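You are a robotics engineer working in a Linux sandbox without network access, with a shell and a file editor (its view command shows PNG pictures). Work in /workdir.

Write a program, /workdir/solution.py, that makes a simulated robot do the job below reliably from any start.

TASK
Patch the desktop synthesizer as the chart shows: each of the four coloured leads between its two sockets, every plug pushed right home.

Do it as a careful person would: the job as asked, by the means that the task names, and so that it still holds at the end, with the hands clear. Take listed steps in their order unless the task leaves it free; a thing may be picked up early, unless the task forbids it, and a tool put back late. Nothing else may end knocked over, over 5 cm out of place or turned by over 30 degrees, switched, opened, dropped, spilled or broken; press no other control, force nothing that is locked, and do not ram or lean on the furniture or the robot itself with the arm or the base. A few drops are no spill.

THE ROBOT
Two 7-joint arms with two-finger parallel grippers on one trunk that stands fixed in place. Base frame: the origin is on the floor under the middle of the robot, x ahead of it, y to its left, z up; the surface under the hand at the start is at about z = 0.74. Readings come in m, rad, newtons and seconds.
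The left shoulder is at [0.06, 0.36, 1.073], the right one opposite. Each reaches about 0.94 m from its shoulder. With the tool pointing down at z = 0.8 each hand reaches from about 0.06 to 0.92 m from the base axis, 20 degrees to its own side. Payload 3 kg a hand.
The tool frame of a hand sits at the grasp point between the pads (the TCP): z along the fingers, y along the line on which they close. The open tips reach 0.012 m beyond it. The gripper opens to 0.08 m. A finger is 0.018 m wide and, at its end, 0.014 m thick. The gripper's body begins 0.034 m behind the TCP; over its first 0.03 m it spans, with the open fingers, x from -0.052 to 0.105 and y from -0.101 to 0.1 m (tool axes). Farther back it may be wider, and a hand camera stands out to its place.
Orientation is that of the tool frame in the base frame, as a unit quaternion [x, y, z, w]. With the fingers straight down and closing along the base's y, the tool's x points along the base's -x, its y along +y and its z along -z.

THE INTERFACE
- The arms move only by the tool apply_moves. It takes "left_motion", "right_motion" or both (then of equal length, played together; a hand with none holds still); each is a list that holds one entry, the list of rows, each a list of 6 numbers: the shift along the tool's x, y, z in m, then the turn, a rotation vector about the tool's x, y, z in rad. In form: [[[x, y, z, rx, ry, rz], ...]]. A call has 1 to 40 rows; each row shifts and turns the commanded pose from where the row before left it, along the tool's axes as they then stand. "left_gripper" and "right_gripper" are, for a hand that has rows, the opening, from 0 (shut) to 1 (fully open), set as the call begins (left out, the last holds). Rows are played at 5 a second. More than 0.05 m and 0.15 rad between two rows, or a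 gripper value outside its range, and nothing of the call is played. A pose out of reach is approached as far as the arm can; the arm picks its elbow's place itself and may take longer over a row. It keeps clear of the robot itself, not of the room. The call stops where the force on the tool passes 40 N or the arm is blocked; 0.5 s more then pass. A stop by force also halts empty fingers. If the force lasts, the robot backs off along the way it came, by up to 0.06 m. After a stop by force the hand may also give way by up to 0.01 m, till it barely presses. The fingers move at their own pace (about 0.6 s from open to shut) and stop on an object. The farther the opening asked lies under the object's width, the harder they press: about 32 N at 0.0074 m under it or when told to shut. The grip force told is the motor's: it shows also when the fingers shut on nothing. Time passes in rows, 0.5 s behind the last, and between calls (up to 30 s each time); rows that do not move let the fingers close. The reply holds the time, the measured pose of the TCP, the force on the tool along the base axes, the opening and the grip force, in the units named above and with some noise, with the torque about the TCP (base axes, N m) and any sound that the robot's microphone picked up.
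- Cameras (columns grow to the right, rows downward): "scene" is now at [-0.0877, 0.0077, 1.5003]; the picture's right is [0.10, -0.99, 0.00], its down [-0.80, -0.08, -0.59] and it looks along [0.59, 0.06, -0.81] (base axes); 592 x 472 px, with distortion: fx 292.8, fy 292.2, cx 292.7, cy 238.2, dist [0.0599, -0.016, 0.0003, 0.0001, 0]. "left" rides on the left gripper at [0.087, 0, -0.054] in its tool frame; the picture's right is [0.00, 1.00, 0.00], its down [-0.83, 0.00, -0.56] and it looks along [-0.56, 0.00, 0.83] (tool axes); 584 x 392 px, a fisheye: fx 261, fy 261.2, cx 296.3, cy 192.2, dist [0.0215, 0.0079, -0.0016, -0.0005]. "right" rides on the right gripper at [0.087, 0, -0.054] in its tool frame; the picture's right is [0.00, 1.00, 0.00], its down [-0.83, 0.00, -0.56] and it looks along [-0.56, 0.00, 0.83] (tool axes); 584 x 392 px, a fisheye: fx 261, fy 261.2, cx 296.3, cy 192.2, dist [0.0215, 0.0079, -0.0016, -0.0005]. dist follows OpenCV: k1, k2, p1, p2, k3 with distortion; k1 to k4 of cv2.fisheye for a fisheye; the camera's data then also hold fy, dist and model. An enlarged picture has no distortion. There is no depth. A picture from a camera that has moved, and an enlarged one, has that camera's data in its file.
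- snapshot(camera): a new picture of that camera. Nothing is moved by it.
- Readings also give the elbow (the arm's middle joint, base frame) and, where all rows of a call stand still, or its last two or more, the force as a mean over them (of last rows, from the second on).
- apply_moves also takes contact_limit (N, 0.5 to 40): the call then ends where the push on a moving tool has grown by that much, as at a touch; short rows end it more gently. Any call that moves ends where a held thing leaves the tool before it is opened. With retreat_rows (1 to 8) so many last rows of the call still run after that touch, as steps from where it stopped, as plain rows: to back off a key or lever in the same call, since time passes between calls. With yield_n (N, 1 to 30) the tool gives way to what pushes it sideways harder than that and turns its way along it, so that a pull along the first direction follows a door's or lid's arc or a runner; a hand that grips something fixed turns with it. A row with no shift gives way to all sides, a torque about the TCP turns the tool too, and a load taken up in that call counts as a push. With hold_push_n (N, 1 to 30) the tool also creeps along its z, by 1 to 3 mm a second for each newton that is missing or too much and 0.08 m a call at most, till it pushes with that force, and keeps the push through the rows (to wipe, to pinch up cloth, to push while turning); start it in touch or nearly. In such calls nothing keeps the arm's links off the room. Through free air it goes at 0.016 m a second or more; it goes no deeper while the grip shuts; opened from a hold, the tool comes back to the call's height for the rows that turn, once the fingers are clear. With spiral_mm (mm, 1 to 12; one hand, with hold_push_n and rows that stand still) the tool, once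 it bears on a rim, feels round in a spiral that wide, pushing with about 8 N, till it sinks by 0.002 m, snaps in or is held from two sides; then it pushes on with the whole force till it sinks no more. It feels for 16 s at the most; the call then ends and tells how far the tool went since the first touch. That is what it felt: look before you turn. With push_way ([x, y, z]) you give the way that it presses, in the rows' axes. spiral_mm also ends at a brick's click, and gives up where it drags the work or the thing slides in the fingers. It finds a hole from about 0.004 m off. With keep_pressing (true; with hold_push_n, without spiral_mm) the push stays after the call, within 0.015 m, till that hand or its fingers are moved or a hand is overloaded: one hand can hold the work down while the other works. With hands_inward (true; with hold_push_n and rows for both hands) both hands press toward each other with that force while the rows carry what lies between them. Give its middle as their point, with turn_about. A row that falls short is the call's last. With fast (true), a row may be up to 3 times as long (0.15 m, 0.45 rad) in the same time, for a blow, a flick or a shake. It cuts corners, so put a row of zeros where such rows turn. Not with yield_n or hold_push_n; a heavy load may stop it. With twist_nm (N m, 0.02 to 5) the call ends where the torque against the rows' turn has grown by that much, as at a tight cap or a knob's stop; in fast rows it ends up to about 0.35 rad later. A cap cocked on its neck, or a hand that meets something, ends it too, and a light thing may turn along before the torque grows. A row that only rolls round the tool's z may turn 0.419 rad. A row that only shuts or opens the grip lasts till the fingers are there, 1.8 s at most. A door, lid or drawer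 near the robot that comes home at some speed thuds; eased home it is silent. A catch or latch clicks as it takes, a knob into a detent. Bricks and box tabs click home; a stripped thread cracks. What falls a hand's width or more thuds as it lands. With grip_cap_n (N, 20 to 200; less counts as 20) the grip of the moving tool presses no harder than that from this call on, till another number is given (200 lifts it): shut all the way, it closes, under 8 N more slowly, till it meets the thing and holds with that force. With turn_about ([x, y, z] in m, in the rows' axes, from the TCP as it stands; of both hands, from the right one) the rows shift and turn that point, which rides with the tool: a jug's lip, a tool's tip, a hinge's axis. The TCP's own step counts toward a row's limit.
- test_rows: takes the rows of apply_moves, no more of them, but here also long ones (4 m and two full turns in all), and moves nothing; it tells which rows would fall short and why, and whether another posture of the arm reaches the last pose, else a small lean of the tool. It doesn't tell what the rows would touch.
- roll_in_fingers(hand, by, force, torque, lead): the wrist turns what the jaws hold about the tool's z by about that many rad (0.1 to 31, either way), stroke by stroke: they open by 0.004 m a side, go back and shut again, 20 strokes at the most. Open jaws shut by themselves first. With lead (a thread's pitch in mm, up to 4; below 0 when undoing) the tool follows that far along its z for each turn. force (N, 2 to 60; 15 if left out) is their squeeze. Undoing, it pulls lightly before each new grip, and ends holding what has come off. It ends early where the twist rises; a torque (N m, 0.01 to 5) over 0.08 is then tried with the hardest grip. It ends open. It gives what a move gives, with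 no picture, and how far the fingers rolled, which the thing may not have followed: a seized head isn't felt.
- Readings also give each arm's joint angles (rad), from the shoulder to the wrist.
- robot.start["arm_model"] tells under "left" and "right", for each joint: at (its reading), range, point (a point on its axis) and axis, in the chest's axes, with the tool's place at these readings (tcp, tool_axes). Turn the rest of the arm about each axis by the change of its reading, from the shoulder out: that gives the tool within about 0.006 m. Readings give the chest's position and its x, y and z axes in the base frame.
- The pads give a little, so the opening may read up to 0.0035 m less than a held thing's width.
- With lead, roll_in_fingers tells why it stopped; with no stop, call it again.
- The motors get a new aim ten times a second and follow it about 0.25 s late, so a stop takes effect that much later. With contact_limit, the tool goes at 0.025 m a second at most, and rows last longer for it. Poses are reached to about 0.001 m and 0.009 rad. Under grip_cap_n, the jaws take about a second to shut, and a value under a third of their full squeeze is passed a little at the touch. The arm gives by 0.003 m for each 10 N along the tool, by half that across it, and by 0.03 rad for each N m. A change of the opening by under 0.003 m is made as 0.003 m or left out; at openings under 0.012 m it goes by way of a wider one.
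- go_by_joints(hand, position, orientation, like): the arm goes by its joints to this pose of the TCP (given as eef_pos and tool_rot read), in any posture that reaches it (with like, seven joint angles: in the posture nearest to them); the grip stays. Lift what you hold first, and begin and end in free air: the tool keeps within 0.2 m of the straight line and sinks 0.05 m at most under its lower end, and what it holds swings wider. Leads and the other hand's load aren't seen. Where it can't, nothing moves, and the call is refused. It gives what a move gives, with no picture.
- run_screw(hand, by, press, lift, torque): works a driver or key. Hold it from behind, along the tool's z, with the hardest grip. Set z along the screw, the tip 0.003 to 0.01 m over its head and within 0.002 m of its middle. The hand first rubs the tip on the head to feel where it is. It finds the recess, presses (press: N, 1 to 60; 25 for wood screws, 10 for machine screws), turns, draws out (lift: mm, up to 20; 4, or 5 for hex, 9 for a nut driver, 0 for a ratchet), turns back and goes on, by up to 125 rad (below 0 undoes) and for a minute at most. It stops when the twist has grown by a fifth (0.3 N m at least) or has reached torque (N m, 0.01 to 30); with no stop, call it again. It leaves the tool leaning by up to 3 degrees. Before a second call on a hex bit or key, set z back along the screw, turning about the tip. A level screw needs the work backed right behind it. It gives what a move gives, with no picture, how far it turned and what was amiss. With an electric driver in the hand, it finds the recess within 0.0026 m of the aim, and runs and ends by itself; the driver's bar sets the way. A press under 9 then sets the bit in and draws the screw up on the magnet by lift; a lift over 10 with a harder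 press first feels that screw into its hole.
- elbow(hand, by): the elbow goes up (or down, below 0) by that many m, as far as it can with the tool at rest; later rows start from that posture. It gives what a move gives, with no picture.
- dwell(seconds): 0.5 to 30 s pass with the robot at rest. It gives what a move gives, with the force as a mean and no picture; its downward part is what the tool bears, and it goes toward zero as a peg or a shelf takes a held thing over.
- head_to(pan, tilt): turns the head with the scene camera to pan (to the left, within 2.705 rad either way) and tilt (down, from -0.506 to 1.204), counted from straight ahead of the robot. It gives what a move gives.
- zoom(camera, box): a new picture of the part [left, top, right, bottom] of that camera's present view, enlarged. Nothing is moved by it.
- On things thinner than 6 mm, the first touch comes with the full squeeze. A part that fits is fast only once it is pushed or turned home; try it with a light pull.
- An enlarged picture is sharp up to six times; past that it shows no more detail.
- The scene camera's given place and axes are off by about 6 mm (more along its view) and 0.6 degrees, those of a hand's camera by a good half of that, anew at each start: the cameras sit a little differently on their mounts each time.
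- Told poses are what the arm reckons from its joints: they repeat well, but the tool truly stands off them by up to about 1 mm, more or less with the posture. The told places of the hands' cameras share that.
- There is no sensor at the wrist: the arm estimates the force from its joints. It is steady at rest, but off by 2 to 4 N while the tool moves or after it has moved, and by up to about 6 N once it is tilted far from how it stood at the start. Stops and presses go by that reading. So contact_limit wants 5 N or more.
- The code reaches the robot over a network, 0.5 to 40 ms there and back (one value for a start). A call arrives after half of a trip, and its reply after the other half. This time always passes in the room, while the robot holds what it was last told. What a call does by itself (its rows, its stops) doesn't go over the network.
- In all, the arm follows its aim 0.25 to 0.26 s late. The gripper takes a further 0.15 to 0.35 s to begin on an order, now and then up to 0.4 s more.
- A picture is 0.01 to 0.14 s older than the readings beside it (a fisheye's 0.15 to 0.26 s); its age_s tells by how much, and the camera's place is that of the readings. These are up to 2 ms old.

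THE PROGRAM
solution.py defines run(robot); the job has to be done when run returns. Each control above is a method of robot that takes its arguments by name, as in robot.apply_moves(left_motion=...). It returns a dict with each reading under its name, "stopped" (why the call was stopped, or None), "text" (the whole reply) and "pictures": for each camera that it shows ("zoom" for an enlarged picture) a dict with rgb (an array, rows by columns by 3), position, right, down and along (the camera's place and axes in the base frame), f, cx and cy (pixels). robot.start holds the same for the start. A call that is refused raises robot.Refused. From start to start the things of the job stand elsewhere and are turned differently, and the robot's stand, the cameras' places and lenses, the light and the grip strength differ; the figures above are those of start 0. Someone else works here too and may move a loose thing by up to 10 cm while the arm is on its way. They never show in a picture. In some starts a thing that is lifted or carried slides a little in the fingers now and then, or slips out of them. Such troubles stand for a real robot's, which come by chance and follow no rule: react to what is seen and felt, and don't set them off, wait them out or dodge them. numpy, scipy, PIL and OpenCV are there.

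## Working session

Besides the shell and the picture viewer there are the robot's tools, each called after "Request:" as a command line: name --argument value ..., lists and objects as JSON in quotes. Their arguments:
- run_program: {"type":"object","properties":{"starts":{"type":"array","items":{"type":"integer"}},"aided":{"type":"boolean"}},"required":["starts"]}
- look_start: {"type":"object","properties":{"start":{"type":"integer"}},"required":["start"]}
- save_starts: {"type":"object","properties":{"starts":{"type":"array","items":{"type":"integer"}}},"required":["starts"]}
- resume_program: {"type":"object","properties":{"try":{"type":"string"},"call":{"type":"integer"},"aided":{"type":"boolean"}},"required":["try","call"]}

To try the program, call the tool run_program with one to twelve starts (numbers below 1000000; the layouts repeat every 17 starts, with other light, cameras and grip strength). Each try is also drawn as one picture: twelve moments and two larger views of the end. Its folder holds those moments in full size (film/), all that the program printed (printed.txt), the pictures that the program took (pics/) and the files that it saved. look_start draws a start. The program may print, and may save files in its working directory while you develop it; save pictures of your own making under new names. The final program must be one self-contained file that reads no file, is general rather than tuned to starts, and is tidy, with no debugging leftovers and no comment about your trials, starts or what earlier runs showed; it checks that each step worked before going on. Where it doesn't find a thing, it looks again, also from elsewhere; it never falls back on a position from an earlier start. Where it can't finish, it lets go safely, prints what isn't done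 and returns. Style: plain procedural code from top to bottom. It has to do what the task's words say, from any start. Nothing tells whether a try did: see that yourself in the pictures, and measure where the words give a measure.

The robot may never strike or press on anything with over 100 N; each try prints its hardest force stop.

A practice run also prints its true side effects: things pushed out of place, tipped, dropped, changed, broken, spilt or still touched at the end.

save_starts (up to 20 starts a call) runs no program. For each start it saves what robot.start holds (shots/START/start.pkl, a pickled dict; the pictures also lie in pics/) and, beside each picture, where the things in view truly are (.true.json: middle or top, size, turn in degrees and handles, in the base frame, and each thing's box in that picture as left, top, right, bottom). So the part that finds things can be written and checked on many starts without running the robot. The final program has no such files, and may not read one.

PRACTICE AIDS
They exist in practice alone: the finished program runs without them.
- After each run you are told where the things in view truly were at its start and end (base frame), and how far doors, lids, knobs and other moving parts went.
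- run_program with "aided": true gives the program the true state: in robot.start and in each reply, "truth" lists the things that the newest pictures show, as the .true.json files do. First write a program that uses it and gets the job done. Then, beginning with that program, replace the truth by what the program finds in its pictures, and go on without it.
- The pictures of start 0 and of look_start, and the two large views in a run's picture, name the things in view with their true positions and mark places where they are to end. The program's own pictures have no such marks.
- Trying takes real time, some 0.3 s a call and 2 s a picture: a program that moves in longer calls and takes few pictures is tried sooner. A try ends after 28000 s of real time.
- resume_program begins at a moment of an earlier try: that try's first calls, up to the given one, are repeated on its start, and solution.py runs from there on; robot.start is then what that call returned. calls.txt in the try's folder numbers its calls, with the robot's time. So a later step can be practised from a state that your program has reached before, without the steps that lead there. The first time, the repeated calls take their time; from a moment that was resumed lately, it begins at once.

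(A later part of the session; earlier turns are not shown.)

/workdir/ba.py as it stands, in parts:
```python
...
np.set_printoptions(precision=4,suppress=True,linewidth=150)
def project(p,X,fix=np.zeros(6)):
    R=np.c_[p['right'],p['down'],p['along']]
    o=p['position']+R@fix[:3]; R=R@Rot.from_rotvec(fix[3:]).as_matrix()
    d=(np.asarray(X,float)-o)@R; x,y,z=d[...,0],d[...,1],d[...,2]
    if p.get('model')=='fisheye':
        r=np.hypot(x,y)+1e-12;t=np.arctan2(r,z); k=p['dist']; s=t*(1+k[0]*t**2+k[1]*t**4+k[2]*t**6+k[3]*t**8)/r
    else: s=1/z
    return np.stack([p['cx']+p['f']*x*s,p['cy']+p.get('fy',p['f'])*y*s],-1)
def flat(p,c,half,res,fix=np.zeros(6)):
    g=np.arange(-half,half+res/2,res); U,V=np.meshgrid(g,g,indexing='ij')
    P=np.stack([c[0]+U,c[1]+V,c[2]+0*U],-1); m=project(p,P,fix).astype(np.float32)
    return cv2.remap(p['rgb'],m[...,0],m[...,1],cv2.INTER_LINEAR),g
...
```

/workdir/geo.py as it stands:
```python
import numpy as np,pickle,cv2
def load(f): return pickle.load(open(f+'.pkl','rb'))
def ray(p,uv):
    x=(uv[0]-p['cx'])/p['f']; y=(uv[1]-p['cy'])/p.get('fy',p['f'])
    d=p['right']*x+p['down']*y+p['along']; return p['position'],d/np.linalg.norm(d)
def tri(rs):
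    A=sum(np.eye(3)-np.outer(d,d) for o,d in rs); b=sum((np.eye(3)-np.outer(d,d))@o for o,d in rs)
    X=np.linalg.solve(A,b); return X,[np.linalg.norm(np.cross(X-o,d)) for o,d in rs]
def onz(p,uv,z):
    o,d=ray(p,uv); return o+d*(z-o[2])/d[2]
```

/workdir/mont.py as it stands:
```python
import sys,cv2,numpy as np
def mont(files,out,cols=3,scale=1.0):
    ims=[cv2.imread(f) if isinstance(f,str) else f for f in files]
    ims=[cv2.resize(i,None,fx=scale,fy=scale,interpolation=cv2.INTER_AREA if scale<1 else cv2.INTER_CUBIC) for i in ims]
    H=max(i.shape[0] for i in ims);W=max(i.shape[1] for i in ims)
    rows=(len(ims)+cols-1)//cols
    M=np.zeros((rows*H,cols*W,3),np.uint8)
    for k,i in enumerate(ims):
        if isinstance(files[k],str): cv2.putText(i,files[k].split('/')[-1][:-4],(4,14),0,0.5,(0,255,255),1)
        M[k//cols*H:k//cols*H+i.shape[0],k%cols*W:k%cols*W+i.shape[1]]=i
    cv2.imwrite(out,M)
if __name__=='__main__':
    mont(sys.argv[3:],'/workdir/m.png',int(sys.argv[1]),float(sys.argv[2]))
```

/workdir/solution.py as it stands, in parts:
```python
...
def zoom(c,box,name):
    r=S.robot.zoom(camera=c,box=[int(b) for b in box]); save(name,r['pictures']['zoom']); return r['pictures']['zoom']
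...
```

Request:
resume_program --try "009_start8" --call 2 --aided true

```text
start 8: the program ran to its end; ended at 34 s after 34 calls; force stops 0; side effects: patch yellow lead is still touched; picture: runs/012_start8/film.png
truly, at the start (base frame, m): red angled lead middle [0.734, 0.288, 0.766]; red angled plug middle [0.622, 0.31, 0.779], turned -89.0 degrees; red angled plug middle [0.623, 0.262, 0.779], turned -89.0 degrees; blue angled lead middle [0.732, 0.384, 0.766]; blue angled plug middle [0.621, 0.406, 0.779], turned -89.0 degrees; blue angled plug middle [0.622, 0.358, 0.779], turned -89.0 degrees; yellow angled lead middle [0.741, -0.216, 0.76]; yellow angled plug middle [0.638, -0.171, 0.759], turned 94.0 degrees; yellow angled plug middle [0.633, -0.236, 0.779], turned -89.0 degrees; green angled lead middle [0.745, -0.306, 0.766]; green angled plug middle [0.634, -0.284, 0.779], turned -89.0 degrees; green angled plug middle [0.635, -0.332, 0.779], turned -89.0 degrees; desktop synthesizer middle [0.726, 0.039, 0.782], turned -89.0 degrees; patching board middle [0.716, 0.038, 0.762], turned -89.0 degrees
truly, at the end (base frame, m): red angled lead middle [0.734, 0.288, 0.766]; red angled plug middle [0.622, 0.31, 0.779], turned -89.0 degrees; red angled plug middle [0.623, 0.262, 0.779], turned -89.0 degrees; blue angled lead middle [0.732, 0.384, 0.766]; blue angled plug middle [0.621, 0.406, 0.779], turned -89.0 degrees; blue angled plug middle [0.622, 0.358, 0.779], turned -89.0 degrees; yellow angled lead middle [0.624, -0.153, 0.954]; yellow angled plug middle [0.641, -0.15, 0.84], turned 100.0 degrees; yellow angled plug middle [0.61, -0.164, 0.828], turned -170.0 degrees; green angled lead middle [0.745, -0.306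, 0.766]; green angled plug middle [0.634, -0.284, 0.779], turned -89.0 degrees; green angled plug middle [0.635, -0.332, 0.779], turned -89.0 degrees; desktop synthesizer middle [0.726, 0.039, 0.782], turned -89.0 degrees; patching board middle [0.716, 0.038, 0.762], turned -89.0 degrees; patch chart middle [1.019, 0.093, 0.872], turned -87.0 degrees
2  0.0022  1.5708] F [-0.5, -0.8, 1.9] [-0.43, -0.91, 1.78] gap 0.0278 None []
rel [ 0.     0.    -0.002] -> [ 0.8152 -0.2053  0.768 ] [-0.0022  0.0022  1.5708] F [-0.6, -0.2, 0.6] [-0.52, -0.28, 0.6] gap 0.0278 None []
rel [ 0.     0.    -0.002] -> [ 0.8153 -0.2052  0.7656] [-0.0022  0.0022  1.5708] F [0.7, 0.5, 1.2] [0.64, 0.24, 1.15] gap 0.0278 None []
rel [ 0.     0.    -0.002] -> [ 0.8155 -0.2051  0.7637] [-0.0022  0.0022  1.5708] F [0.6, -0.6, 2.0] [0.52, -0.56, 1.92] gap 0.0278 None []
rel [ 0.     0.    -0.002] -> [ 0.8157 -0.2051  0.7634] [-0.0022  0.0022  1.5708] F [0.7, -0.8, 4.7] [0.09, -0.91, 4.75] gap 0.0278 None []
rel [ 0.     0.    -0.002] -> [ 0.816  -0.2051  0.7634] [0.     0.     1.5708] F [-3.3, -1.7, 9.0] [-3.32, -1.63, 8.88] gap 0.0281 None []
rel [0.    0.    0.001] -> [ 0.8161 -0.205   0.7632] [-0.0022 -0.0022  1.5708] F [2.0, -0.4, 5.5] [1.26, -0.45, 5.72] gap 0.0033 None []
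move right [ 0.72 -0.2   0.95] -> [ 0.72   -0.2003  0.9474] rot err [0.    0.003 0.001] F [-0.2, 0.8, 0.4] gap 0.0033 None []
move right [ 0.62 -0.15  1.05] -> [ 0.6202 -0.1496  1.0504] rot err [ 0.002  0.004 -0.004] F [0.1, 0.1, -0.6] gap 0.0033 None []
{'name': 'yellow angled plug', 'centre': [0.662, -0.135, 0.841], 'size': [0.016, 0.039, 0.048], 'yaw': 99.0, 'tilt': 46, 'foot_top_z': [0.81, 0.872]}
{'name': 'yellow angled plug', 'centre': [0.633, -0.187, 0.844], 'size': [0.016, 0.039, 0.048], 'yaw': 97.0, 'tilt': 58, 'foot_top_z': [0.814, 0.875]}
{'name': 'yellow angled plug', 'centre': [0.646, -0.101, 0.847], 'size': [0.016, 0.039, 0.048], 'yaw': 101.0, 'tilt': 50, 'foot_top_z': [0.815, 0.878]}
{'name': 'yellow angled plug', 'centre': [0.648, -0.202, 0.847], 'size': [0.016, 0.039, 0.048], 'yaw': 98.0, 'tilt': 56, 'foot_top_z': [0.816, 0.878]}
{'name': 'yellow angled plug', 'centre': [0.635, -0.106, 0.845], 'size': [0.016, 0.039, 0.048], 'yaw': 101.0, 'tilt': 54, 'foot_top_z': [0.814, 0.876]}
{'name': 'yellow angled plug', 'centre': [0.653, -0.181, 0.842], 'size': [0.016, 0.039, 0.048], 'yaw': 98.0, 'tilt': 53, 'foot_top_z': [0.811, 0.874]}
{'name': 'yellow angled plug', 'centre': [0.636, -0.137, 0.841], 'size': [0.016, 0.039, 0.048], 'yaw': 100.0, 'tilt': 56, 'foot_top_z': [0.811, 0.87]}
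{'name': 'yellow angled plug', 'centre': [0.651, -0.151, 0.84], 'size': [0.016, 0.039, 0.048], 'yaw': 98.0, 'tilt': 51, 'foot_top_z': [0.809, 0.871]}
move left [0.6  0.05 0.95] -> [0.6005 0.0501 0.9494] rot err [ 0.003 -0.    -0.005] F [0.7, -4.3, -0.3] gap 0.0799 None []
```

```bash
cd /workdir/runs/012_start8; python3 /workdir/mont.py 3 0.8 a1.png a2.png b0.png b7.png c0.png c1.png
```

```text
(no output)
```

View /workdir/m.png

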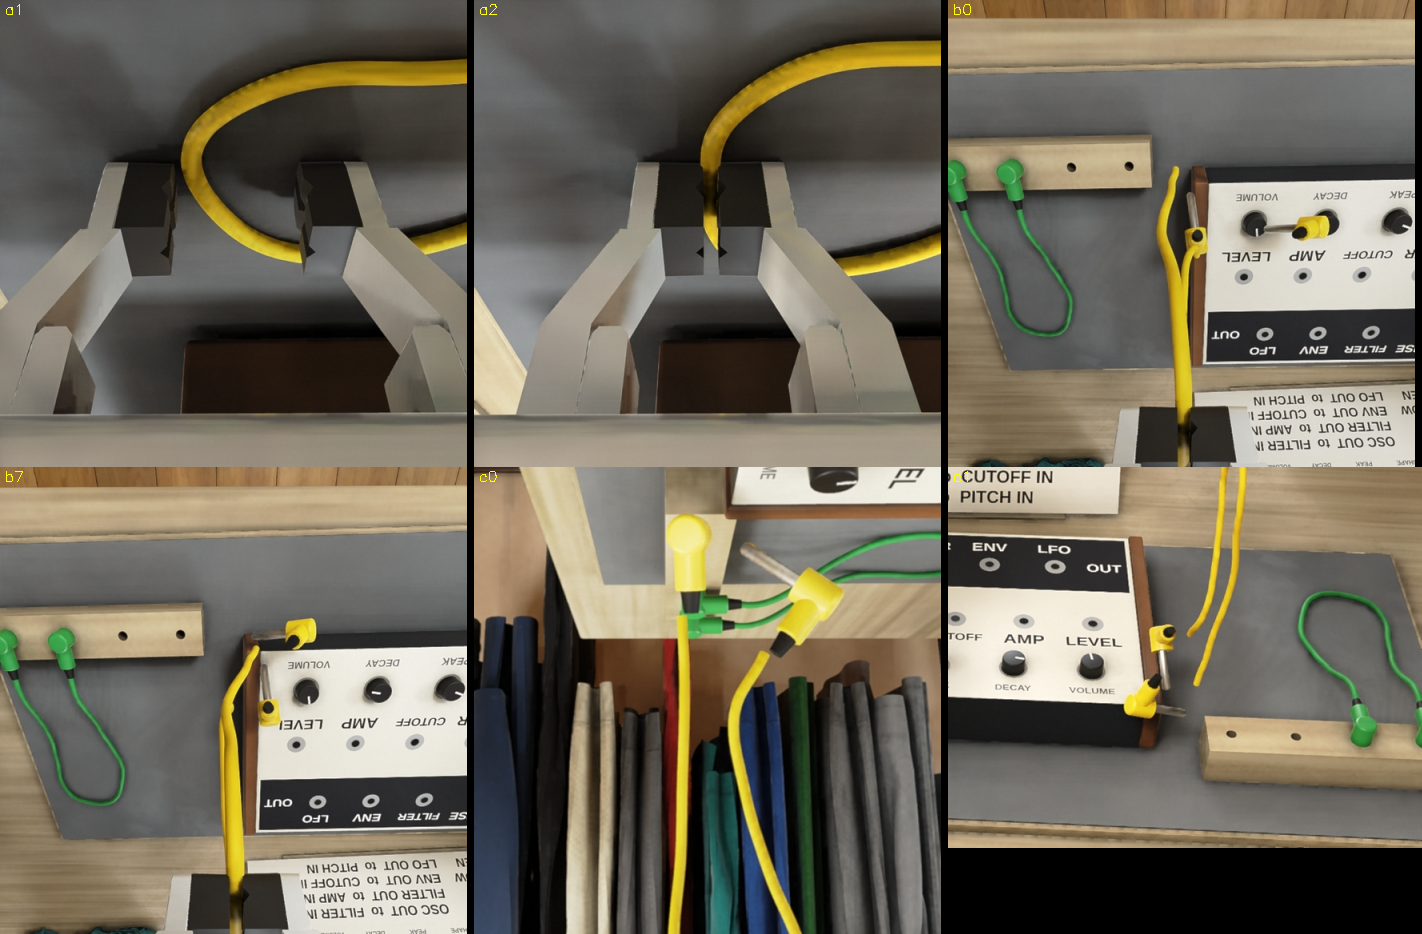

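```bash
cd /workdir; cat > meas.py <<'E'
import numpy as np,cv2
from scipy.spatial.transform import Rotation as Rot
from geo import load
src=open('ba.py').read(); exec(src[src.index('def project'):src.index('def flat')])
fix=np.array([0.0032,0.0024,0.0018,0.0022,-0.0011,0.0008])
def top(p,c,yaw,z,ur,vr,res,fix):
    u=np.arange(ur[1],ur[0],-res);v=np.arange(vr[1],vr[0],-res);U,V=np.meshgrid(u,v,indexing='ij')
    P=np.stack([c[0]+U*np.cos(yaw)-V*np.sin(yaw),c[1]+U*np.sin(yaw)+V*np.cos(yaw),z+0*U],-1);m=project(p,P,fix).astype(np.float32)
    im=cv2.remap(p['rgb'],m[...,0],m[...,1],cv2.INTER_CUBIC)[...,::-1].copy()
    for a in np.arange(np.ceil(ur[0]/.02)*.02,ur[1],.02):
        r=int(round((ur[1]-a)/res)); im[r,::4]=(0,255,255); cv2.putText(im,'%d'%round(a*1e3),(0,r),0,0.4,(255,255,0),1)
    for a in np.arange(np.ceil(vr[0]/.02)*.02,vr[1],.02):
        r=int(round((vr[1]-a)/res)); im[::4,r]=(0,255,255); cv2.putText(im,'%d'%round(a*1e3),(r,10),0,0.35,(255,255,0),1)
    return im
c=(0.7214,0.0911);yaw=0.0043
a=top(load('runs/005_start0/c4')['pic'],c,yaw,0.8026,(-0.125,0.125),(-0.19,0.19),0.0004,fix)
b=top(load('runs/004_start0/l3')['pic'],c,yaw,0.7855,(-0.15,0.10),(0.16,0.42),0.0004,fix)
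cv2.imwrite('m.png',np.hstack([a,b[:a.shape[0]]]))
# chart
H=cv2.getPerspectiveTransform(np.float32([(116,96),(472,108),(466,195),(117,184)]),np.float32([(0,0),(1,0),(1,1),(0,1)]))
print(cv2.perspectiveTransform(np.float32([[(152,146),(213,148),(276,150),(338,153),(400,155),(183,234),(244,236),(304,238),(365,241),(426,243)]]),H).round(3)[0].T)
E
python3 meas.py
```

```text
Traceback (most recent call last):
  File "/workdir/meas.py", line 17, in <module>
    b=top(load('runs/004_start0/l3')['pic'],c,yaw,0.7855,(-0.15,0.10),(0.16,0.42),0.0004,fix)
  File "/workdir/meas.py", line 13, in top
    r=int(round((vr[1]-a)/res)); im[::4,r]=(0,255,255); cv2.putText(im,'%d'%round(a*1e3),(r,10),0,0.35,(255,255,0),1)
                                 ~~^^^^^^^
IndexError: index 650 is out of bounds for axis 1 with size 650
```

View /workdir/m.png

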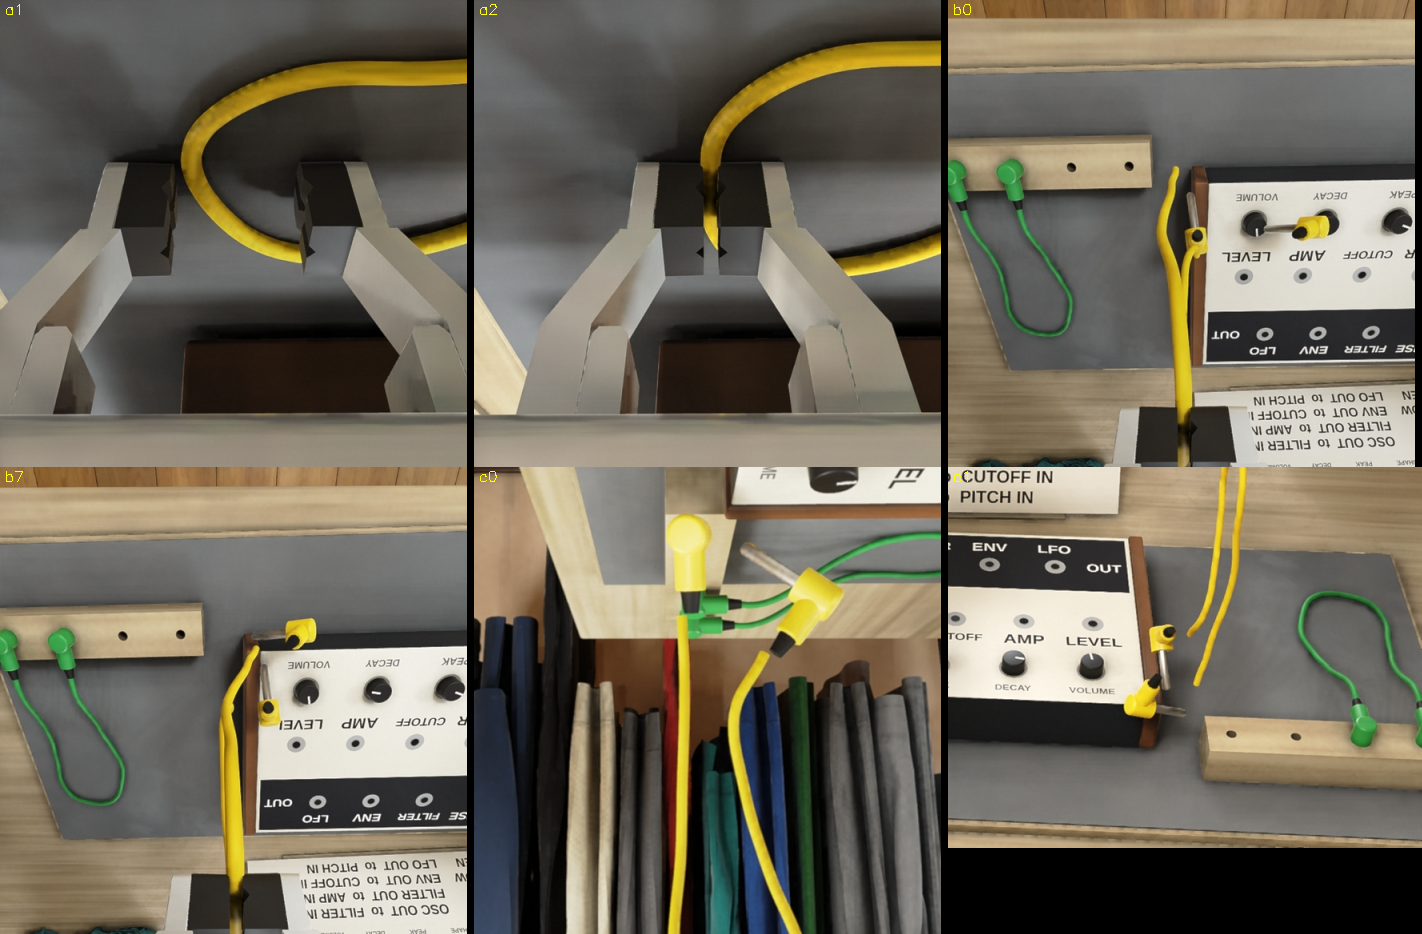

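```bash
cd /workdir; sed -i 's/(0.16,0.42)/(0.165,0.415)/; s/(-0.15,0.10)/(-0.151,0.101)/' meas.py; python3 meas.py
```

```text
[[0.1   0.272 0.451 0.627 0.804 0.188 0.364 0.538 0.715 0.893]
 [0.55  0.55  0.55  0.561 0.561 1.563 1.565 1.567 1.581 1.582]]
```

View /workdir/m.png

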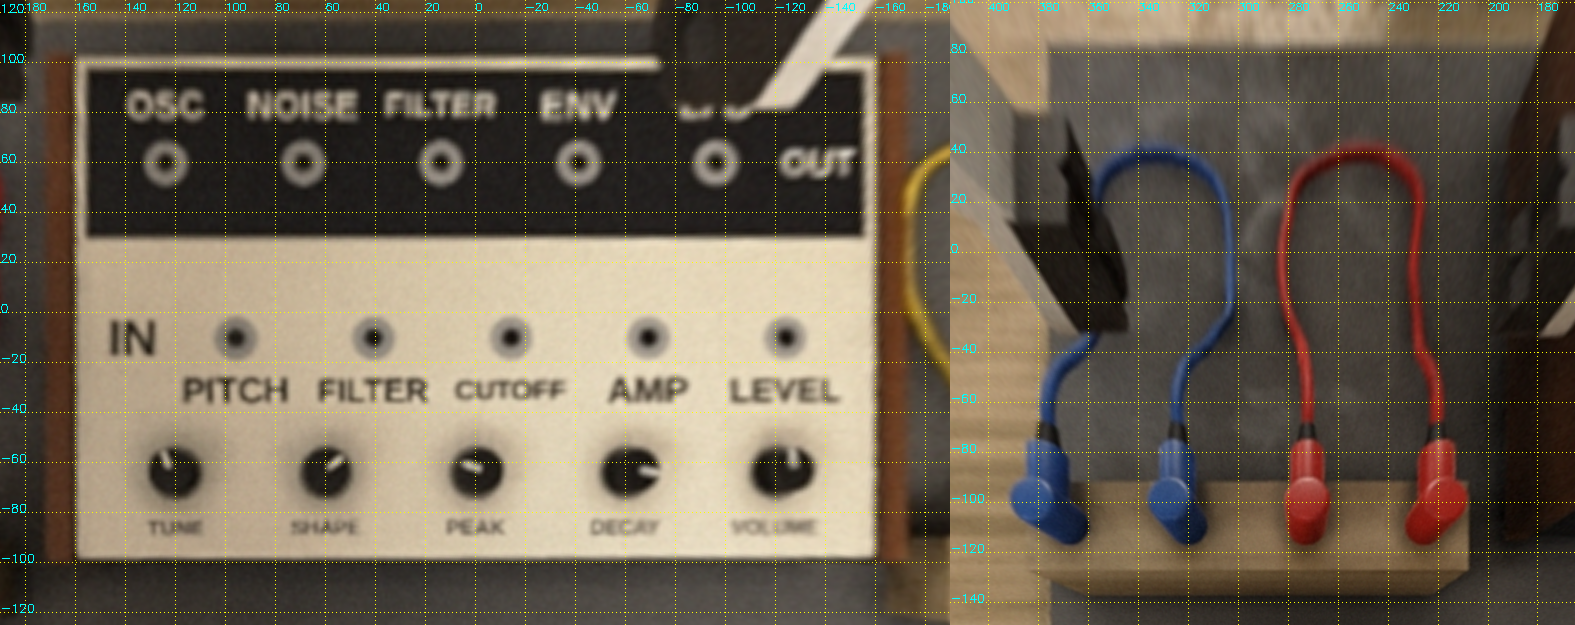

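```bash
mkdir -p /workdir/src; cd /workdir/src; cat > 10_head.py <<'E'
"""Patch the desktop synthesizer as its chart shows."""
from types import SimpleNamespace

import cv2
import numpy as np
from scipy import ndimage
from scipy.optimize import least_squares
from scipy.spatial.transform import Rotation

# The patching board, in its own frame: u away from the player, v to the left, heights from the floor (m).
MAT_Z, RACK_Z, PANEL_Z = 0.7514, 0.7855, 0.8026
NAMES = ["OSC OUT", "NOISE OUT", "FILTER OUT", "ENV OUT", "LFO OUT",
         "PITCH IN", "FILTER IN", "CUTOFF IN", "AMP IN", "LEVEL IN"]
SOCKETS = np.array([[0.058, 0.124 - 0.055 * k, PANEL_Z] for k in range(5)]
                   + [[-0.012, 0.096 - 0.055 * k, PANEL_Z] for k in range(5)])
KNOBS = np.array([[-0.065, 0.06 * k, PANEL_Z] for k in range(-2, 3)])
HOLES = np.array([[-0.110, side * (0.225 + 0.048 * k), RACK_Z] for side in (1, -1) for k in range(4)])

# A plug, in its own frame: the origin on its top, z down the pin, the side arm and the cord along -x (m).
BODY_R, BODY_L, PLUG_L, PIN_R = 0.008, 0.018, 0.048, 0.0032
ARM_R, ARM_Z, ARM_L, SLEEVE_L = 0.006, 0.008, 0.023, 0.031
CORD_L = 0.385

# Hue (degrees), its tolerance and the least saturation of each lead.
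COLOURS = {"red": (0, 12, 0.55), "blue": (219, 22, 0.42), "yellow": (49, 12, 0.62), "green": (128, 28, 0.42)}

# The robot.
SHOULDER = {"left": np.array([0.06, 0.36]), "right": np.array([0.06, -0.36])}
OTHER = {"left": "right", "right": "left"}
SIDE = {"left": 1, "right": -1}
DOWN = np.diag([-1.0, 1.0, -1.0])
UP = np.array([0.0, 0.0, 1.0])
FULL_GAP = 0.08

bot = SimpleNamespace(robot=None, now=None, mount={}, board=None)


class Trouble(Exception):
    """A step did not work."""


# ---------------------------------------------------------------- geometry

def turn(vector):
    return Rotation.from_rotvec(vector).as_matrix()


def turn_vector(rot):
    return Rotation.from_matrix(rot).as_rotvec()


def unit(vector):
    return vector / (np.linalg.norm(vector, axis=-1, keepdims=True) + 1e-12)


def wrap(angle):
    return (angle + np.pi) % (2 * np.pi) - np.pi


def pointing(yaw, lean=0.0):
    """The fingers down, the hand's camera looking along yaw, the finger tips leaning that way."""
    return turn([0, 0, yaw]) @ turn([0, -lean, 0]) @ DOWN


def heading(rot):
    """The yaw of a tool or plug frame, as pointing() takes it."""
    return np.arctan2(-rot[0, 1], rot[1, 1])


def on_board(points, board=None):
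    """Board frame to base frame. A board's place is x, y, yaw and a small rise."""
    x, y, yaw, rise = bot.board if board is None else board
    return np.asarray(points) @ turn([0, 0, yaw]).T + [x, y, rise]


def to_board(points):
    x, y, yaw, rise = bot.board
    return (np.asarray(points) - [x, y, rise]) @ turn([0, 0, yaw])


def reach(hand, point):
    return np.linalg.norm(np.asarray(point)[..., :2] - SHOULDER[hand], axis=-1)


def bearing(hand, point):
    way = np.asarray(point)[:2] - SHOULDER[hand]
    return np.arctan2(way[1], way[0])


E
cat > 20_move.py <<'E'
# ---------------------------------------------------------------- moving

def tool(hand):
    """The measured place and axes of a hand's tool."""
    return np.array(bot.now[hand + "_eef_pos"]), Rotation.from_quat(bot.now[hand + "_tool_rot"]).as_matrix()


def gap(hand):
    return bot.now[hand + "_finger_gap"]


def play(hand, rows, opening=None, **options):
    """Play rows with one hand; tells whether they all ran."""
    if opening is not None:
        options[hand + "_gripper"] = float(opening / FULL_GAP)
    for first in range(0, len(rows), 40):
        options[hand + "_motion"] = [np.asarray(rows[first:first + 40], float).tolist()]
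        bot.now = bot.robot.apply_moves(**options)
        if bot.now["stopped"]:
            return False
    return True


def rows_through(hand, poses, step):
    """Rows that lead from where the tool is through the poses in straight lines."""
    place, rot = tool(hand)
    rows = []
    for goal, goal_rot in poses:
        twist = turn_vector(rot.T @ goal_rot)
        count = int(max(1, np.ceil(np.linalg.norm(goal - place) / step), np.ceil(np.linalg.norm(twist) / 0.12)))
        for k in range(count):
            rows.append(np.r_[(rot @ turn(twist * k / count)).T @ (goal - place), twist] / count)
        place, rot = goal, goal_rot
    return rows


def travel(hand, poses, step=0.035, opening=None, within=0.003, **options):
    """Go through the poses and end near the last; tells whether the tool got there."""
    goal, goal_rot = poses[-1]
    for _ in range(3):
        if not play(hand, rows_through(hand, poses, step), opening, **options):
            return False
        place, rot = tool(hand)
        off, askew = np.linalg.norm(goal - place), np.linalg.norm(turn_vector(rot.T @ goal_rot))
        if off < within and askew < max(0.015, 8 * within):
            break
        poses = poses[-1:]
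    return off < max(within, 0.003) and askew < 0.04


def go(hand, place, rot, **options):
    return travel(hand, [(np.asarray(place, float), rot)], **options)


def shift(hand, way, **options):
    place, rot = tool(hand)
    return go(hand, place + way, rot, **options)


def fingers(hand, opening):
    play(hand, np.zeros((4, 6)), opening)


def rest(hand):
    """Up and out to the hand's own side, clear of the board and of the head's view."""
    place, rot = tool(hand)
    lifted = np.array([place[0], place[1], max(place[2], 0.93)])
    aside = np.array([0.50, 0.45 * SIDE[hand], 1.05])
    if np.linalg.norm(place - aside) > 0.01:
        travel(hand, [(lifted, rot), (aside, DOWN)], within=0.01)


E
cat > 30_see.py <<'E'
# ---------------------------------------------------------------- cameras

def remount(view, mount):
    """The view with its camera shifted and turned on its mount."""
    axes = np.column_stack([view["right"], view["down"], view["along"]])
    return dict(view, eye=view["position"] + axes @ mount[:3], axes=axes @ turn(mount[3:]))


def snapshot(camera):
    view = bot.robot.snapshot(camera=camera)["pictures"][camera]
    bot.lens[camera] = view
    return remount(view, bot.mount[camera])


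def project(view, points):
    """Base frame to pixels."""
    x, y, z = np.moveaxis((np.asarray(points) - view["eye"]) @ view["axes"], -1, 0)
    if view.get("model") == "fisheye":
        off_axis = np.hypot(x, y) + 1e-12
        angle = np.arctan2(off_axis, z)
        scale = angle * np.polyval(np.r_[view["dist"][3::-1], 1], angle ** 2) / off_axis
    else:
        scale = 1 / np.maximum(z, 1e-3)
        if view.get("model") == "radial":
            spread = np.minimum((x * x + y * y) * scale ** 2, 3.0)
            scale = scale * (1 + view["dist"][0] * spread + view["dist"][1] * spread ** 2)
    return np.stack([view["cx"] + view["f"] * x * scale, view["cy"] + view.get("fy", view["f"]) * y * scale], -1)


def close_up(camera, point, radius):
    """An enlarged picture of what lies within radius of the point."""
    view = bot.lens[camera]
    if camera != "scene":
        place, rot = tool(camera)
        view = dict(view, eye=place + rot @ CAMERA_PLACE, axes=rot @ CAMERA_AXES)
    else:
        view = remount(view, bot.mount[camera])
    size = np.array(view["rgb"].shape[1::-1])
    half = np.clip(view["f"] * radius / np.linalg.norm(point - view["eye"]), 45, size[1] / 2 - 1)
    middle = np.clip(project(view, point), half, size - half - 1)
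    box = [int(edge) for edge in np.r_[middle - half, middle + half]]
    return remount(bot.robot.zoom(camera=camera, box=box)["pictures"]["zoom"], bot.mount[camera])


def sample(image, pixels):
    pixels = np.asarray(pixels, np.float32)
    return cv2.remap(image, pixels[..., 0], pixels[..., 1], cv2.INTER_LINEAR)


def grey(view):
    return view["rgb"].astype(np.float32).mean(axis=2)


def level_grid(middle, half_u, half_v, pitch, yaw=0.0):
    """Points of a level plane, rows along u and columns along v."""
    count_u, count_v = round(half_u / pitch), round(half_v / pitch)
    u, v = np.mgrid[-count_u:count_u + 1, -count_v:count_v + 1] * pitch
    return np.stack([u, v, 0 * u], -1) @ turn([0, 0, yaw]).T + middle


def tint(rgb, colour):
    """How surely each pixel has a lead's colour, from 0 to 1."""
    hue, saturation, value = np.moveaxis(cv2.cvtColor(rgb.astype(np.float32), cv2.COLOR_RGB2HSV), -1, 0)
    middle, tolerance, least = COLOURS[colour]
    off = np.abs((hue - middle + 180) % 360 - 180)
    return (np.clip((tolerance - off) / 6 + 0.5, 0, 1) * np.clip((saturation - least) / 0.2 + 0.5, 0, 1)
            * np.clip((value - 12) / 16, 0, 1)).astype(np.float32)


# ---------------------------------------------------------------- finding the board

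def panel_pattern(pitch):
    """The synthesizer from above: a pale panel with a dark stripe and dark knobs."""
    u, v, _ = np.moveaxis(level_grid(np.zeros(3), 0.114, 0.18, pitch), -1, 0)
    pattern = np.where((abs(u) < 0.1) & (abs(v) < 0.16), 1.0, 0.3)
    pattern[(u > 0.028) & (u < 0.095) & (abs(v) < 0.155)] = 0.15
    for knob in KNOBS:
        pattern[np.hypot(u - knob[0], v - knob[1]) < 0.011] = 0.2
    return cv2.GaussianBlur(pattern.astype(np.float32), (0, 0), 1.0)


def match_panel(view):
    """The board's rough place from one wide view, or None."""
    pitch, best = 0.003, (0.6, None)
    pattern, image = panel_pattern(pitch), grey(view)
    for yaw in np.radians(np.arange(-40, 40.1, 1.0)):
        grid = level_grid([0.7, 0.0, PANEL_Z], 0.42, 0.6, pitch, yaw)
        scores = cv2.matchTemplate(sample(image, project(view, grid)), pattern, cv2.TM_CCOEFF_NORMED)
        _, score, _, (column, row) = cv2.minMaxLoc(scores)
        if score > best[0]:
            x, y, _ = grid[row + pattern.shape[0] // 2, column + pattern.shape[1] // 2]
            best = (score, np.array([x, y, yaw, 0.0]))
    note("match_panel", best)
    return best[1]


def find_ring(view, socket, near, slack):
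    """Where an empty socket's grey ring lies within slack of a point, or None."""
    pitch = 0.00025
    radius = np.linalg.norm(level_grid(np.zeros(3), 0.0115, 0.0115, pitch), axis=-1)
    pattern = np.select([radius < 0.0036, radius < 0.0088], [0.1, 0.55], 0.15 if socket < 5 else 0.85)
    pattern = cv2.GaussianBlur(pattern.astype(np.float32), (0, 0), 1.5)
    grid = level_grid(near, 0.0115 + slack, 0.0115 + slack, pitch)
    scores = cv2.matchTemplate(sample(grey(view), project(view, grid)), pattern, cv2.TM_CCOEFF_NORMED)
    _, score, _, (column, row) = cv2.minMaxLoc(scores)
    if score < 0.85 or not (0 < row < len(scores) - 1 and 0 < column < len(scores) - 1):
        return None
    before, after = scores[[row - 1, row], [column, column - 1]], scores[[row + 1, row], [column, column + 1]]
    fine = 0.5 * (before - after) / (before + after - 2 * score - 1e-9)
    return grid[row + len(pattern) // 2, column + len(pattern) // 2] + np.r_[fine * pitch, 0]


def sight_sockets(view, slack):
    """The empty sockets that show in a view: their numbers and their pixels."""
    rings = {k: find_ring(view, k, point, slack) for k, point in enumerate(on_board(SOCKETS))}
    seen = [k for k, ring in rings.items() if ring is not None]
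    return seen, np.array([project(view, rings[k]) for k in seen]).reshape(-1, 2)


def fit_board(sightings, hand=None):
    """Fit the board's place to sighted sockets and, if a hand is named, its camera's mount too."""
    def misses(x):
        board = np.r_[x[:3], x[3] if hand else bot.board[3]]
        out = [(project(remount(view, x[4:]) if hand else view, on_board(SOCKETS[seen], board)) - pixels).ravel()
               / view["f"] / 0.0006 for view, seen, pixels in sightings]
        return np.concatenate(out + [x[3:] / [0.002, 0.004, 0.004, 0.004, 0.007, 0.007, 0.007]])

    start = np.r_[bot.board[:3], np.zeros(7)]
    fit = least_squares(misses, start, loss="soft_l1", x_scale=0.001)
    note("fit_board", hand, [len(s[1]) for s in sightings], fit.x, np.median(abs(fit.fun[:-7])), abs(fit.fun[:-7]).max())
    if np.median(abs(fit.fun[:-7])) > 2.5:
        return False
    bot.board = np.r_[fit.x[:3], fit.x[3] if hand else bot.board[3]]
    if hand:
        bot.mount[hand] = fit.x[4:]
    return True


def find_board():
    """Find the synthesizer with the head's camera, turning the head if it doesn't show."""
    for hand in SIDE:
        rest(hand)
    for pan, tilt in ((0.0, 0.72), (0.3, 0.65), (-0.3, 0.65), (0.0, 0.9)):
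        bot.now = bot.robot.head_to(pan=pan, tilt=tilt)
        board = match_panel(snapshot("scene"))
        if board is not None:
            bot.board = np.r_[board[:3], 0.0 if bot.board is None else bot.board[3]]
            return
    raise Trouble("the synthesizer is nowhere to be seen")


def calibrate(hand):
    """Look at the sockets from several sides, to learn how the hand's camera sits and where the board is."""
    for _ in range(2):
        sightings = []
        for u, v, z, yaw, lean in ((-0.04, 0.06, 0.95, 0.0, 0.0), (-0.05, 0.03, 0.93, 0.9, 0.0),
                                   (-0.05, 0.09, 0.97, 0.0, -0.3), (-0.04, 0.03, 0.93, -1.1, 0.0),
                                   (-0.07, 0.02, 0.90, -0.3, 0.3)):
            place = on_board([u, v * SIDE[hand], z])
            place[:2] -= unit(place[:2] - SHOULDER[hand]) * max(0, reach(hand, place) - 0.75 - 0.2 * min(lean, 0))
            go(hand, place, pointing(bot.board[2] + yaw * SIDE[hand], lean), opening=FULL_GAP, within=0.02)
            view = snapshot(hand)
            sightings.append((view, *sight_sockets(view, 0.02)))
        if sum(len(seen) >= 4 for _, seen, _ in sightings) >= 4 and fit_board(sightings, hand):
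            return
        find_board()
    raise Trouble(f"the {hand} camera does not show the sockets")


E
cat > 35_chart.py <<'E'
# ---------------------------------------------------------------- reading the chart

def dark_bars(view):
    """The corners (from the top left, clockwise) of each wide dark bar on a pale ground."""
    image = cv2.GaussianBlur(grey(view), (0, 0), 1.0)
    dark = (image < 0.5 * np.percentile(image, 90)).astype(np.uint8)
    dark = cv2.morphologyEx(dark, cv2.MORPH_OPEN, np.ones((3, 3)))
    for contour in cv2.findContours(dark, cv2.RETR_LIST, cv2.CHAIN_APPROX_SIMPLE)[0]:
        hull = cv2.convexHull(contour)[:, 0].astype(np.float32)
        corners = hull[[np.argmax(hull @ way) for way in ([-1, -1], [1, -1], [1, 1], [-1, 1])]]
        width, height = np.linalg.norm(corners[1] - corners[0]), np.linalg.norm(corners[3] - corners[0])
        if height > 15 and 2.5 < width / height < 7 and cv2.contourArea(corners) > 0.93 * cv2.contourArea(hull):
            yield corners


def chart_in(view):
    """The two sockets of each colour, from the dots on the chart's drawing of the panel; None if unclear."""
    dots = np.column_stack([(0.155 - SOCKETS[:, 1]) / 0.31, (0.095 - SOCKETS[:, 0]) / 0.067])
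    spot = level_grid(np.zeros(3), 0.003, 0.003, 0.001)[..., :2].reshape(-1, 2) / [0.31, 0.067]
    for corners in dark_bars(view):
        warp = cv2.getPerspectiveTransform(np.float32([[0, 0], [1, 0], [1, 1], [0, 1]]), corners)
        shown = sample(view["rgb"], cv2.perspectiveTransform(dots[:, None] + spot, warp))
        patch = {colour: [int(k) for k in np.flatnonzero(tint(shown, colour).mean(axis=1) > 0.4)] for colour in COLOURS}
        note("chart", corners.ravel(), patch)
        if all(len(pair) == 2 for pair in patch.values()):
            return patch
    return None


def read_chart():
    """Read the chart that stands behind the synthesizer, looking round if it isn't legible at once."""
    for u, v, radius in ((0.3, 0, 0.24), (0.3, 0.15, 0.22), (0.3, -0.15, 0.22), (0.3, 0, 0.15), (0.25, 0, 0.36)):
        point = on_board([u, v, 0.89])
        bot.now = bot.robot.head_to(pan=float(np.arctan2(point[1], point[0])), tilt=0.55)
        snapshot("scene")
        patch = chart_in(close_up("scene", point, radius))
        if patch:
            return patch
    raise Trouble("the chart cannot be read")


E
cat > 40_plug.py <<'E'
# ---------------------------------------------------------------- finding a plug

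def plug_outline(place, rot, eye):
    """Points on the coloured outline of a plug as seen from the eye, and points just outside them (plug frame)."""
    eye = (eye - place) @ rot
    parts = [(np.zeros(3), np.array([0.0, 0, 1]), BODY_L, BODY_R),
             (np.array([0, 0, ARM_Z]), np.array([-1.0, 0, 0]), ARM_L, ARM_R)]
    points, outwards = [], []
    for (base, axis, length, radius), other in zip(parts, parts[::-1]):
        along = (eye - base) @ axis
        toward = eye - base - along * axis
        grazing = np.arccos(min(radius / np.linalg.norm(toward), 1.0))
        toward, across = unit(toward), np.cross(axis, unit(toward))
        edge, outward = [], []
        for angle in (grazing, -grazing):
            normal = np.cos(angle) * toward + np.sin(angle) * across
            for depth in np.arange(0.0015, length - 0.001, 0.001):
                edge.append(base + depth * axis + radius * normal)
                outward.append(normal)
        for depth, cap, cap_shows in ((0, -axis, along < 0), (length, axis, along > length)):
            for angle in np.arange(-np.pi, np.pi, 0.001 / radius):
                if (abs(angle) < grazing) != cap_shows:
                    normal = np.cos(angle) * toward + np.sin(angle) * across
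                    edge.append(base + depth * axis + radius * normal)
                    outward.append(unit(np.cross(np.cross(axis, normal), edge[-1] - eye)))
                    outward[-1] *= np.sign(outward[-1] @ (normal + cap))
        edge, outward = np.array(edge), np.array(outward)
        sight = (edge + 0.0005 * outward)[:, None] + unit(edge - eye)[:, None] * np.arange(-0.03, 0.03, 0.0005)[:, None]
        depth = (sight - other[0]) @ other[1]
        aside = np.linalg.norm(sight - other[0] - depth[..., None] * other[1], axis=-1)
        free = ~((depth > 0) & (depth < other[2]) & (aside < other[3])).any(axis=1)
        points.append(edge[free])
        outwards.append(outward[free])
    return np.vstack(points), np.vstack(outwards)


def fit_plug(views, colour, place, rot, freedom, slack=0.005):
    """Draw a plug's outline onto the edges of its colour.

    freedom holds how far the plug may be shifted along and turned about its own axes.
    Gives its place, its axes and the share of the outline that lies on an edge.
    """
    masks = [cv2.GaussianBlur(tint(view["rgb"], colour), (0, 0), 1.0) for view in views]
    posed = lambda x: (place + rot @ x[:3], rot @ turn(x[3:]))
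    x, share = np.zeros(6), 0.0
    for span in (slack, slack, slack / 2, 0.002, 0.0015, 0.0012):
        now_place, now_rot = posed(x)
        steps = np.linspace(-span, span, 41)
        matches, count = [], 0
        for view, mask in zip(views, masks):
            points, outward = plug_outline(now_place, now_rot, view["eye"])
            lines = project(view, (points[:, None] + outward[:, None] * steps[:, None]) @ now_rot.T + now_place)
            drops = ndimage.gaussian_filter1d(-np.gradient(sample(mask, lines), axis=1), 1.5, axis=1).clip(0)
            peak = np.argmax(drops * (1 - 0.5 * (steps / span) ** 2), axis=1)
            weights = drops * (abs(np.arange(41) - peak[:, None]) <= 6)
            found = weights.sum(axis=1) > 0.4
            edges = (lines * weights[..., None]).sum(axis=1)[found] / weights.sum(axis=1)[found, None]
            stride = (lines[found, -1] - lines[found, 0]) / (2 * span)
            matches.append((view, points[found], edges, stride / (stride ** 2).sum(axis=1, keepdims=True)))
            count += len(points)

        def misses(trial):
            trial_place, trial_rot = posed(trial)
            out = [((project(view, points @ trial_rot.T + trial_place) - edges) * scale).sum(axis=1)
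                   for view, points, edges, scale in matches]
            return np.concatenate(out + [0.0006 * trial / freedom])

        fit = least_squares(misses, x, loss="cauchy", f_scale=max(span / 5, 0.0003), x_scale=freedom, max_nfev=20)
        x, share = fit.x, (abs(fit.fun[:-6]) < 0.0007).sum() / count
    return (*posed(x), share)


E
python3 - <<'E'
import re
s=open('10_head.py').read()
s=s.replace("FULL_GAP = 0.08\n","FULL_GAP = 0.08\nCAMERA_PLACE = np.array([0.087, 0.0, -0.054])\nCAMERA_AXES = np.array([[0.0, -0.826, -0.563], [1.0, 0.0, 0.0], [0.0, -0.563, 0.826]])\n").replace("mount={}, board=None","lens={}, mount={}, board=None")
open('10_head.py','w').write(s)
E
cat > 90_run.py <<'E'
def run(robot):
    bot.robot, bot.now, bot.board = robot, robot.start, None
    bot.lens = dict(robot.start["pictures"])
    bot.mount = {camera: np.zeros(6) for camera in bot.lens}
    find_board()
    note(read_chart())
    for hand in SIDE:
        calibrate(hand)
        for k in ((0, 2) if hand == "left" else (4, 6)):
            top = on_board(HOLES[k]) + BODY_L * UP
            go(hand, top + 0.035 * UP, pointing(0, 0.3 * (k % 4 > 0)), opening=0.034)
            colour = list(COLOURS)[k // 2]
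            view = close_up(hand, top - 0.005 * UP, 0.035)
            p, r, share = fit_plug([view], colour, top, DOWN, np.array([0.005, 0.005, 0.0003, 0.001, 0.001, 0.5]))
            note("plug", colour, p - top, heading(r), share)
            keep("plug", view, colour, p, r)
        rest(hand)
E
cat > dev.py <<'E'


# ---- development only
import pickle as _pickle, time as _time
np.set_printoptions(precision=4, suppress=True, linewidth=200)
_count = [0]
_kept = [0]
def note(*a):
    print(f"[{_count[0]}]", *[round(float(x), 4) if isinstance(x, (float, np.floating)) else x for x in a], flush=True)
def keep(tag, *a):
    _kept[0] += 1
    _pickle.dump((a, _truth[0]), open(f"k{_count[0]:03d}_{tag}.pkl", "wb"))
_truth = [None]
class _Rec:
    def __init__(s, r):
        s.r = r; s.start = r.start; s.Refused = r.Refused; _truth[0] = r.start.get("truth")
    def __getattr__(s, name):
        def call(**k):
            _count[0] += 1
            out = getattr(s.r, name)(**k)
            if out.get("pictures") and "truth" in out: _truth[0] = out["truth"]
            line = name
            if name == "apply_moves":
                h = "left" if "left_motion" in k else "right"
                heard = [l for l in out["text"].split("\n") if l.startswith("heard")]
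                line = f"{h} n={len(k[h+'_motion'][0])} {({a: b for a, b in k.items() if 'motion' not in a})} -> t={out['time']} {out[h+'_eef_pos']} F={out[h+'_ft_force']} gap={out[h+'_finger_gap']} q={out[h+'_joint angles']} {heard or ''} {(out['stopped'] or '')[:110]}"
            open("trace.txt", "a").write(f"{_count[0]} {line}\n")
            _pickle.dump(dict(vars(bot), robot=None, now=None, lens=None), open(f"state.pkl", "wb"))
            return out
        return call
_run = run
def run(robot):
    t = _time.time()
    try:
        _run(_Rec(robot))
    finally:
        note("real time", _time.time() - t)
E
cat > ../build.sh <<'E'
#!/bin/bash
cd /workdir; cat src/[0-9]*.py src/dev.py $1 > solution.py; python3 -m pyflakes solution.py 2>/dev/null; python3 -m py_compile solution.py
E
chmod +x ../build.sh; ../build.sh
```

```text
(no output)
```

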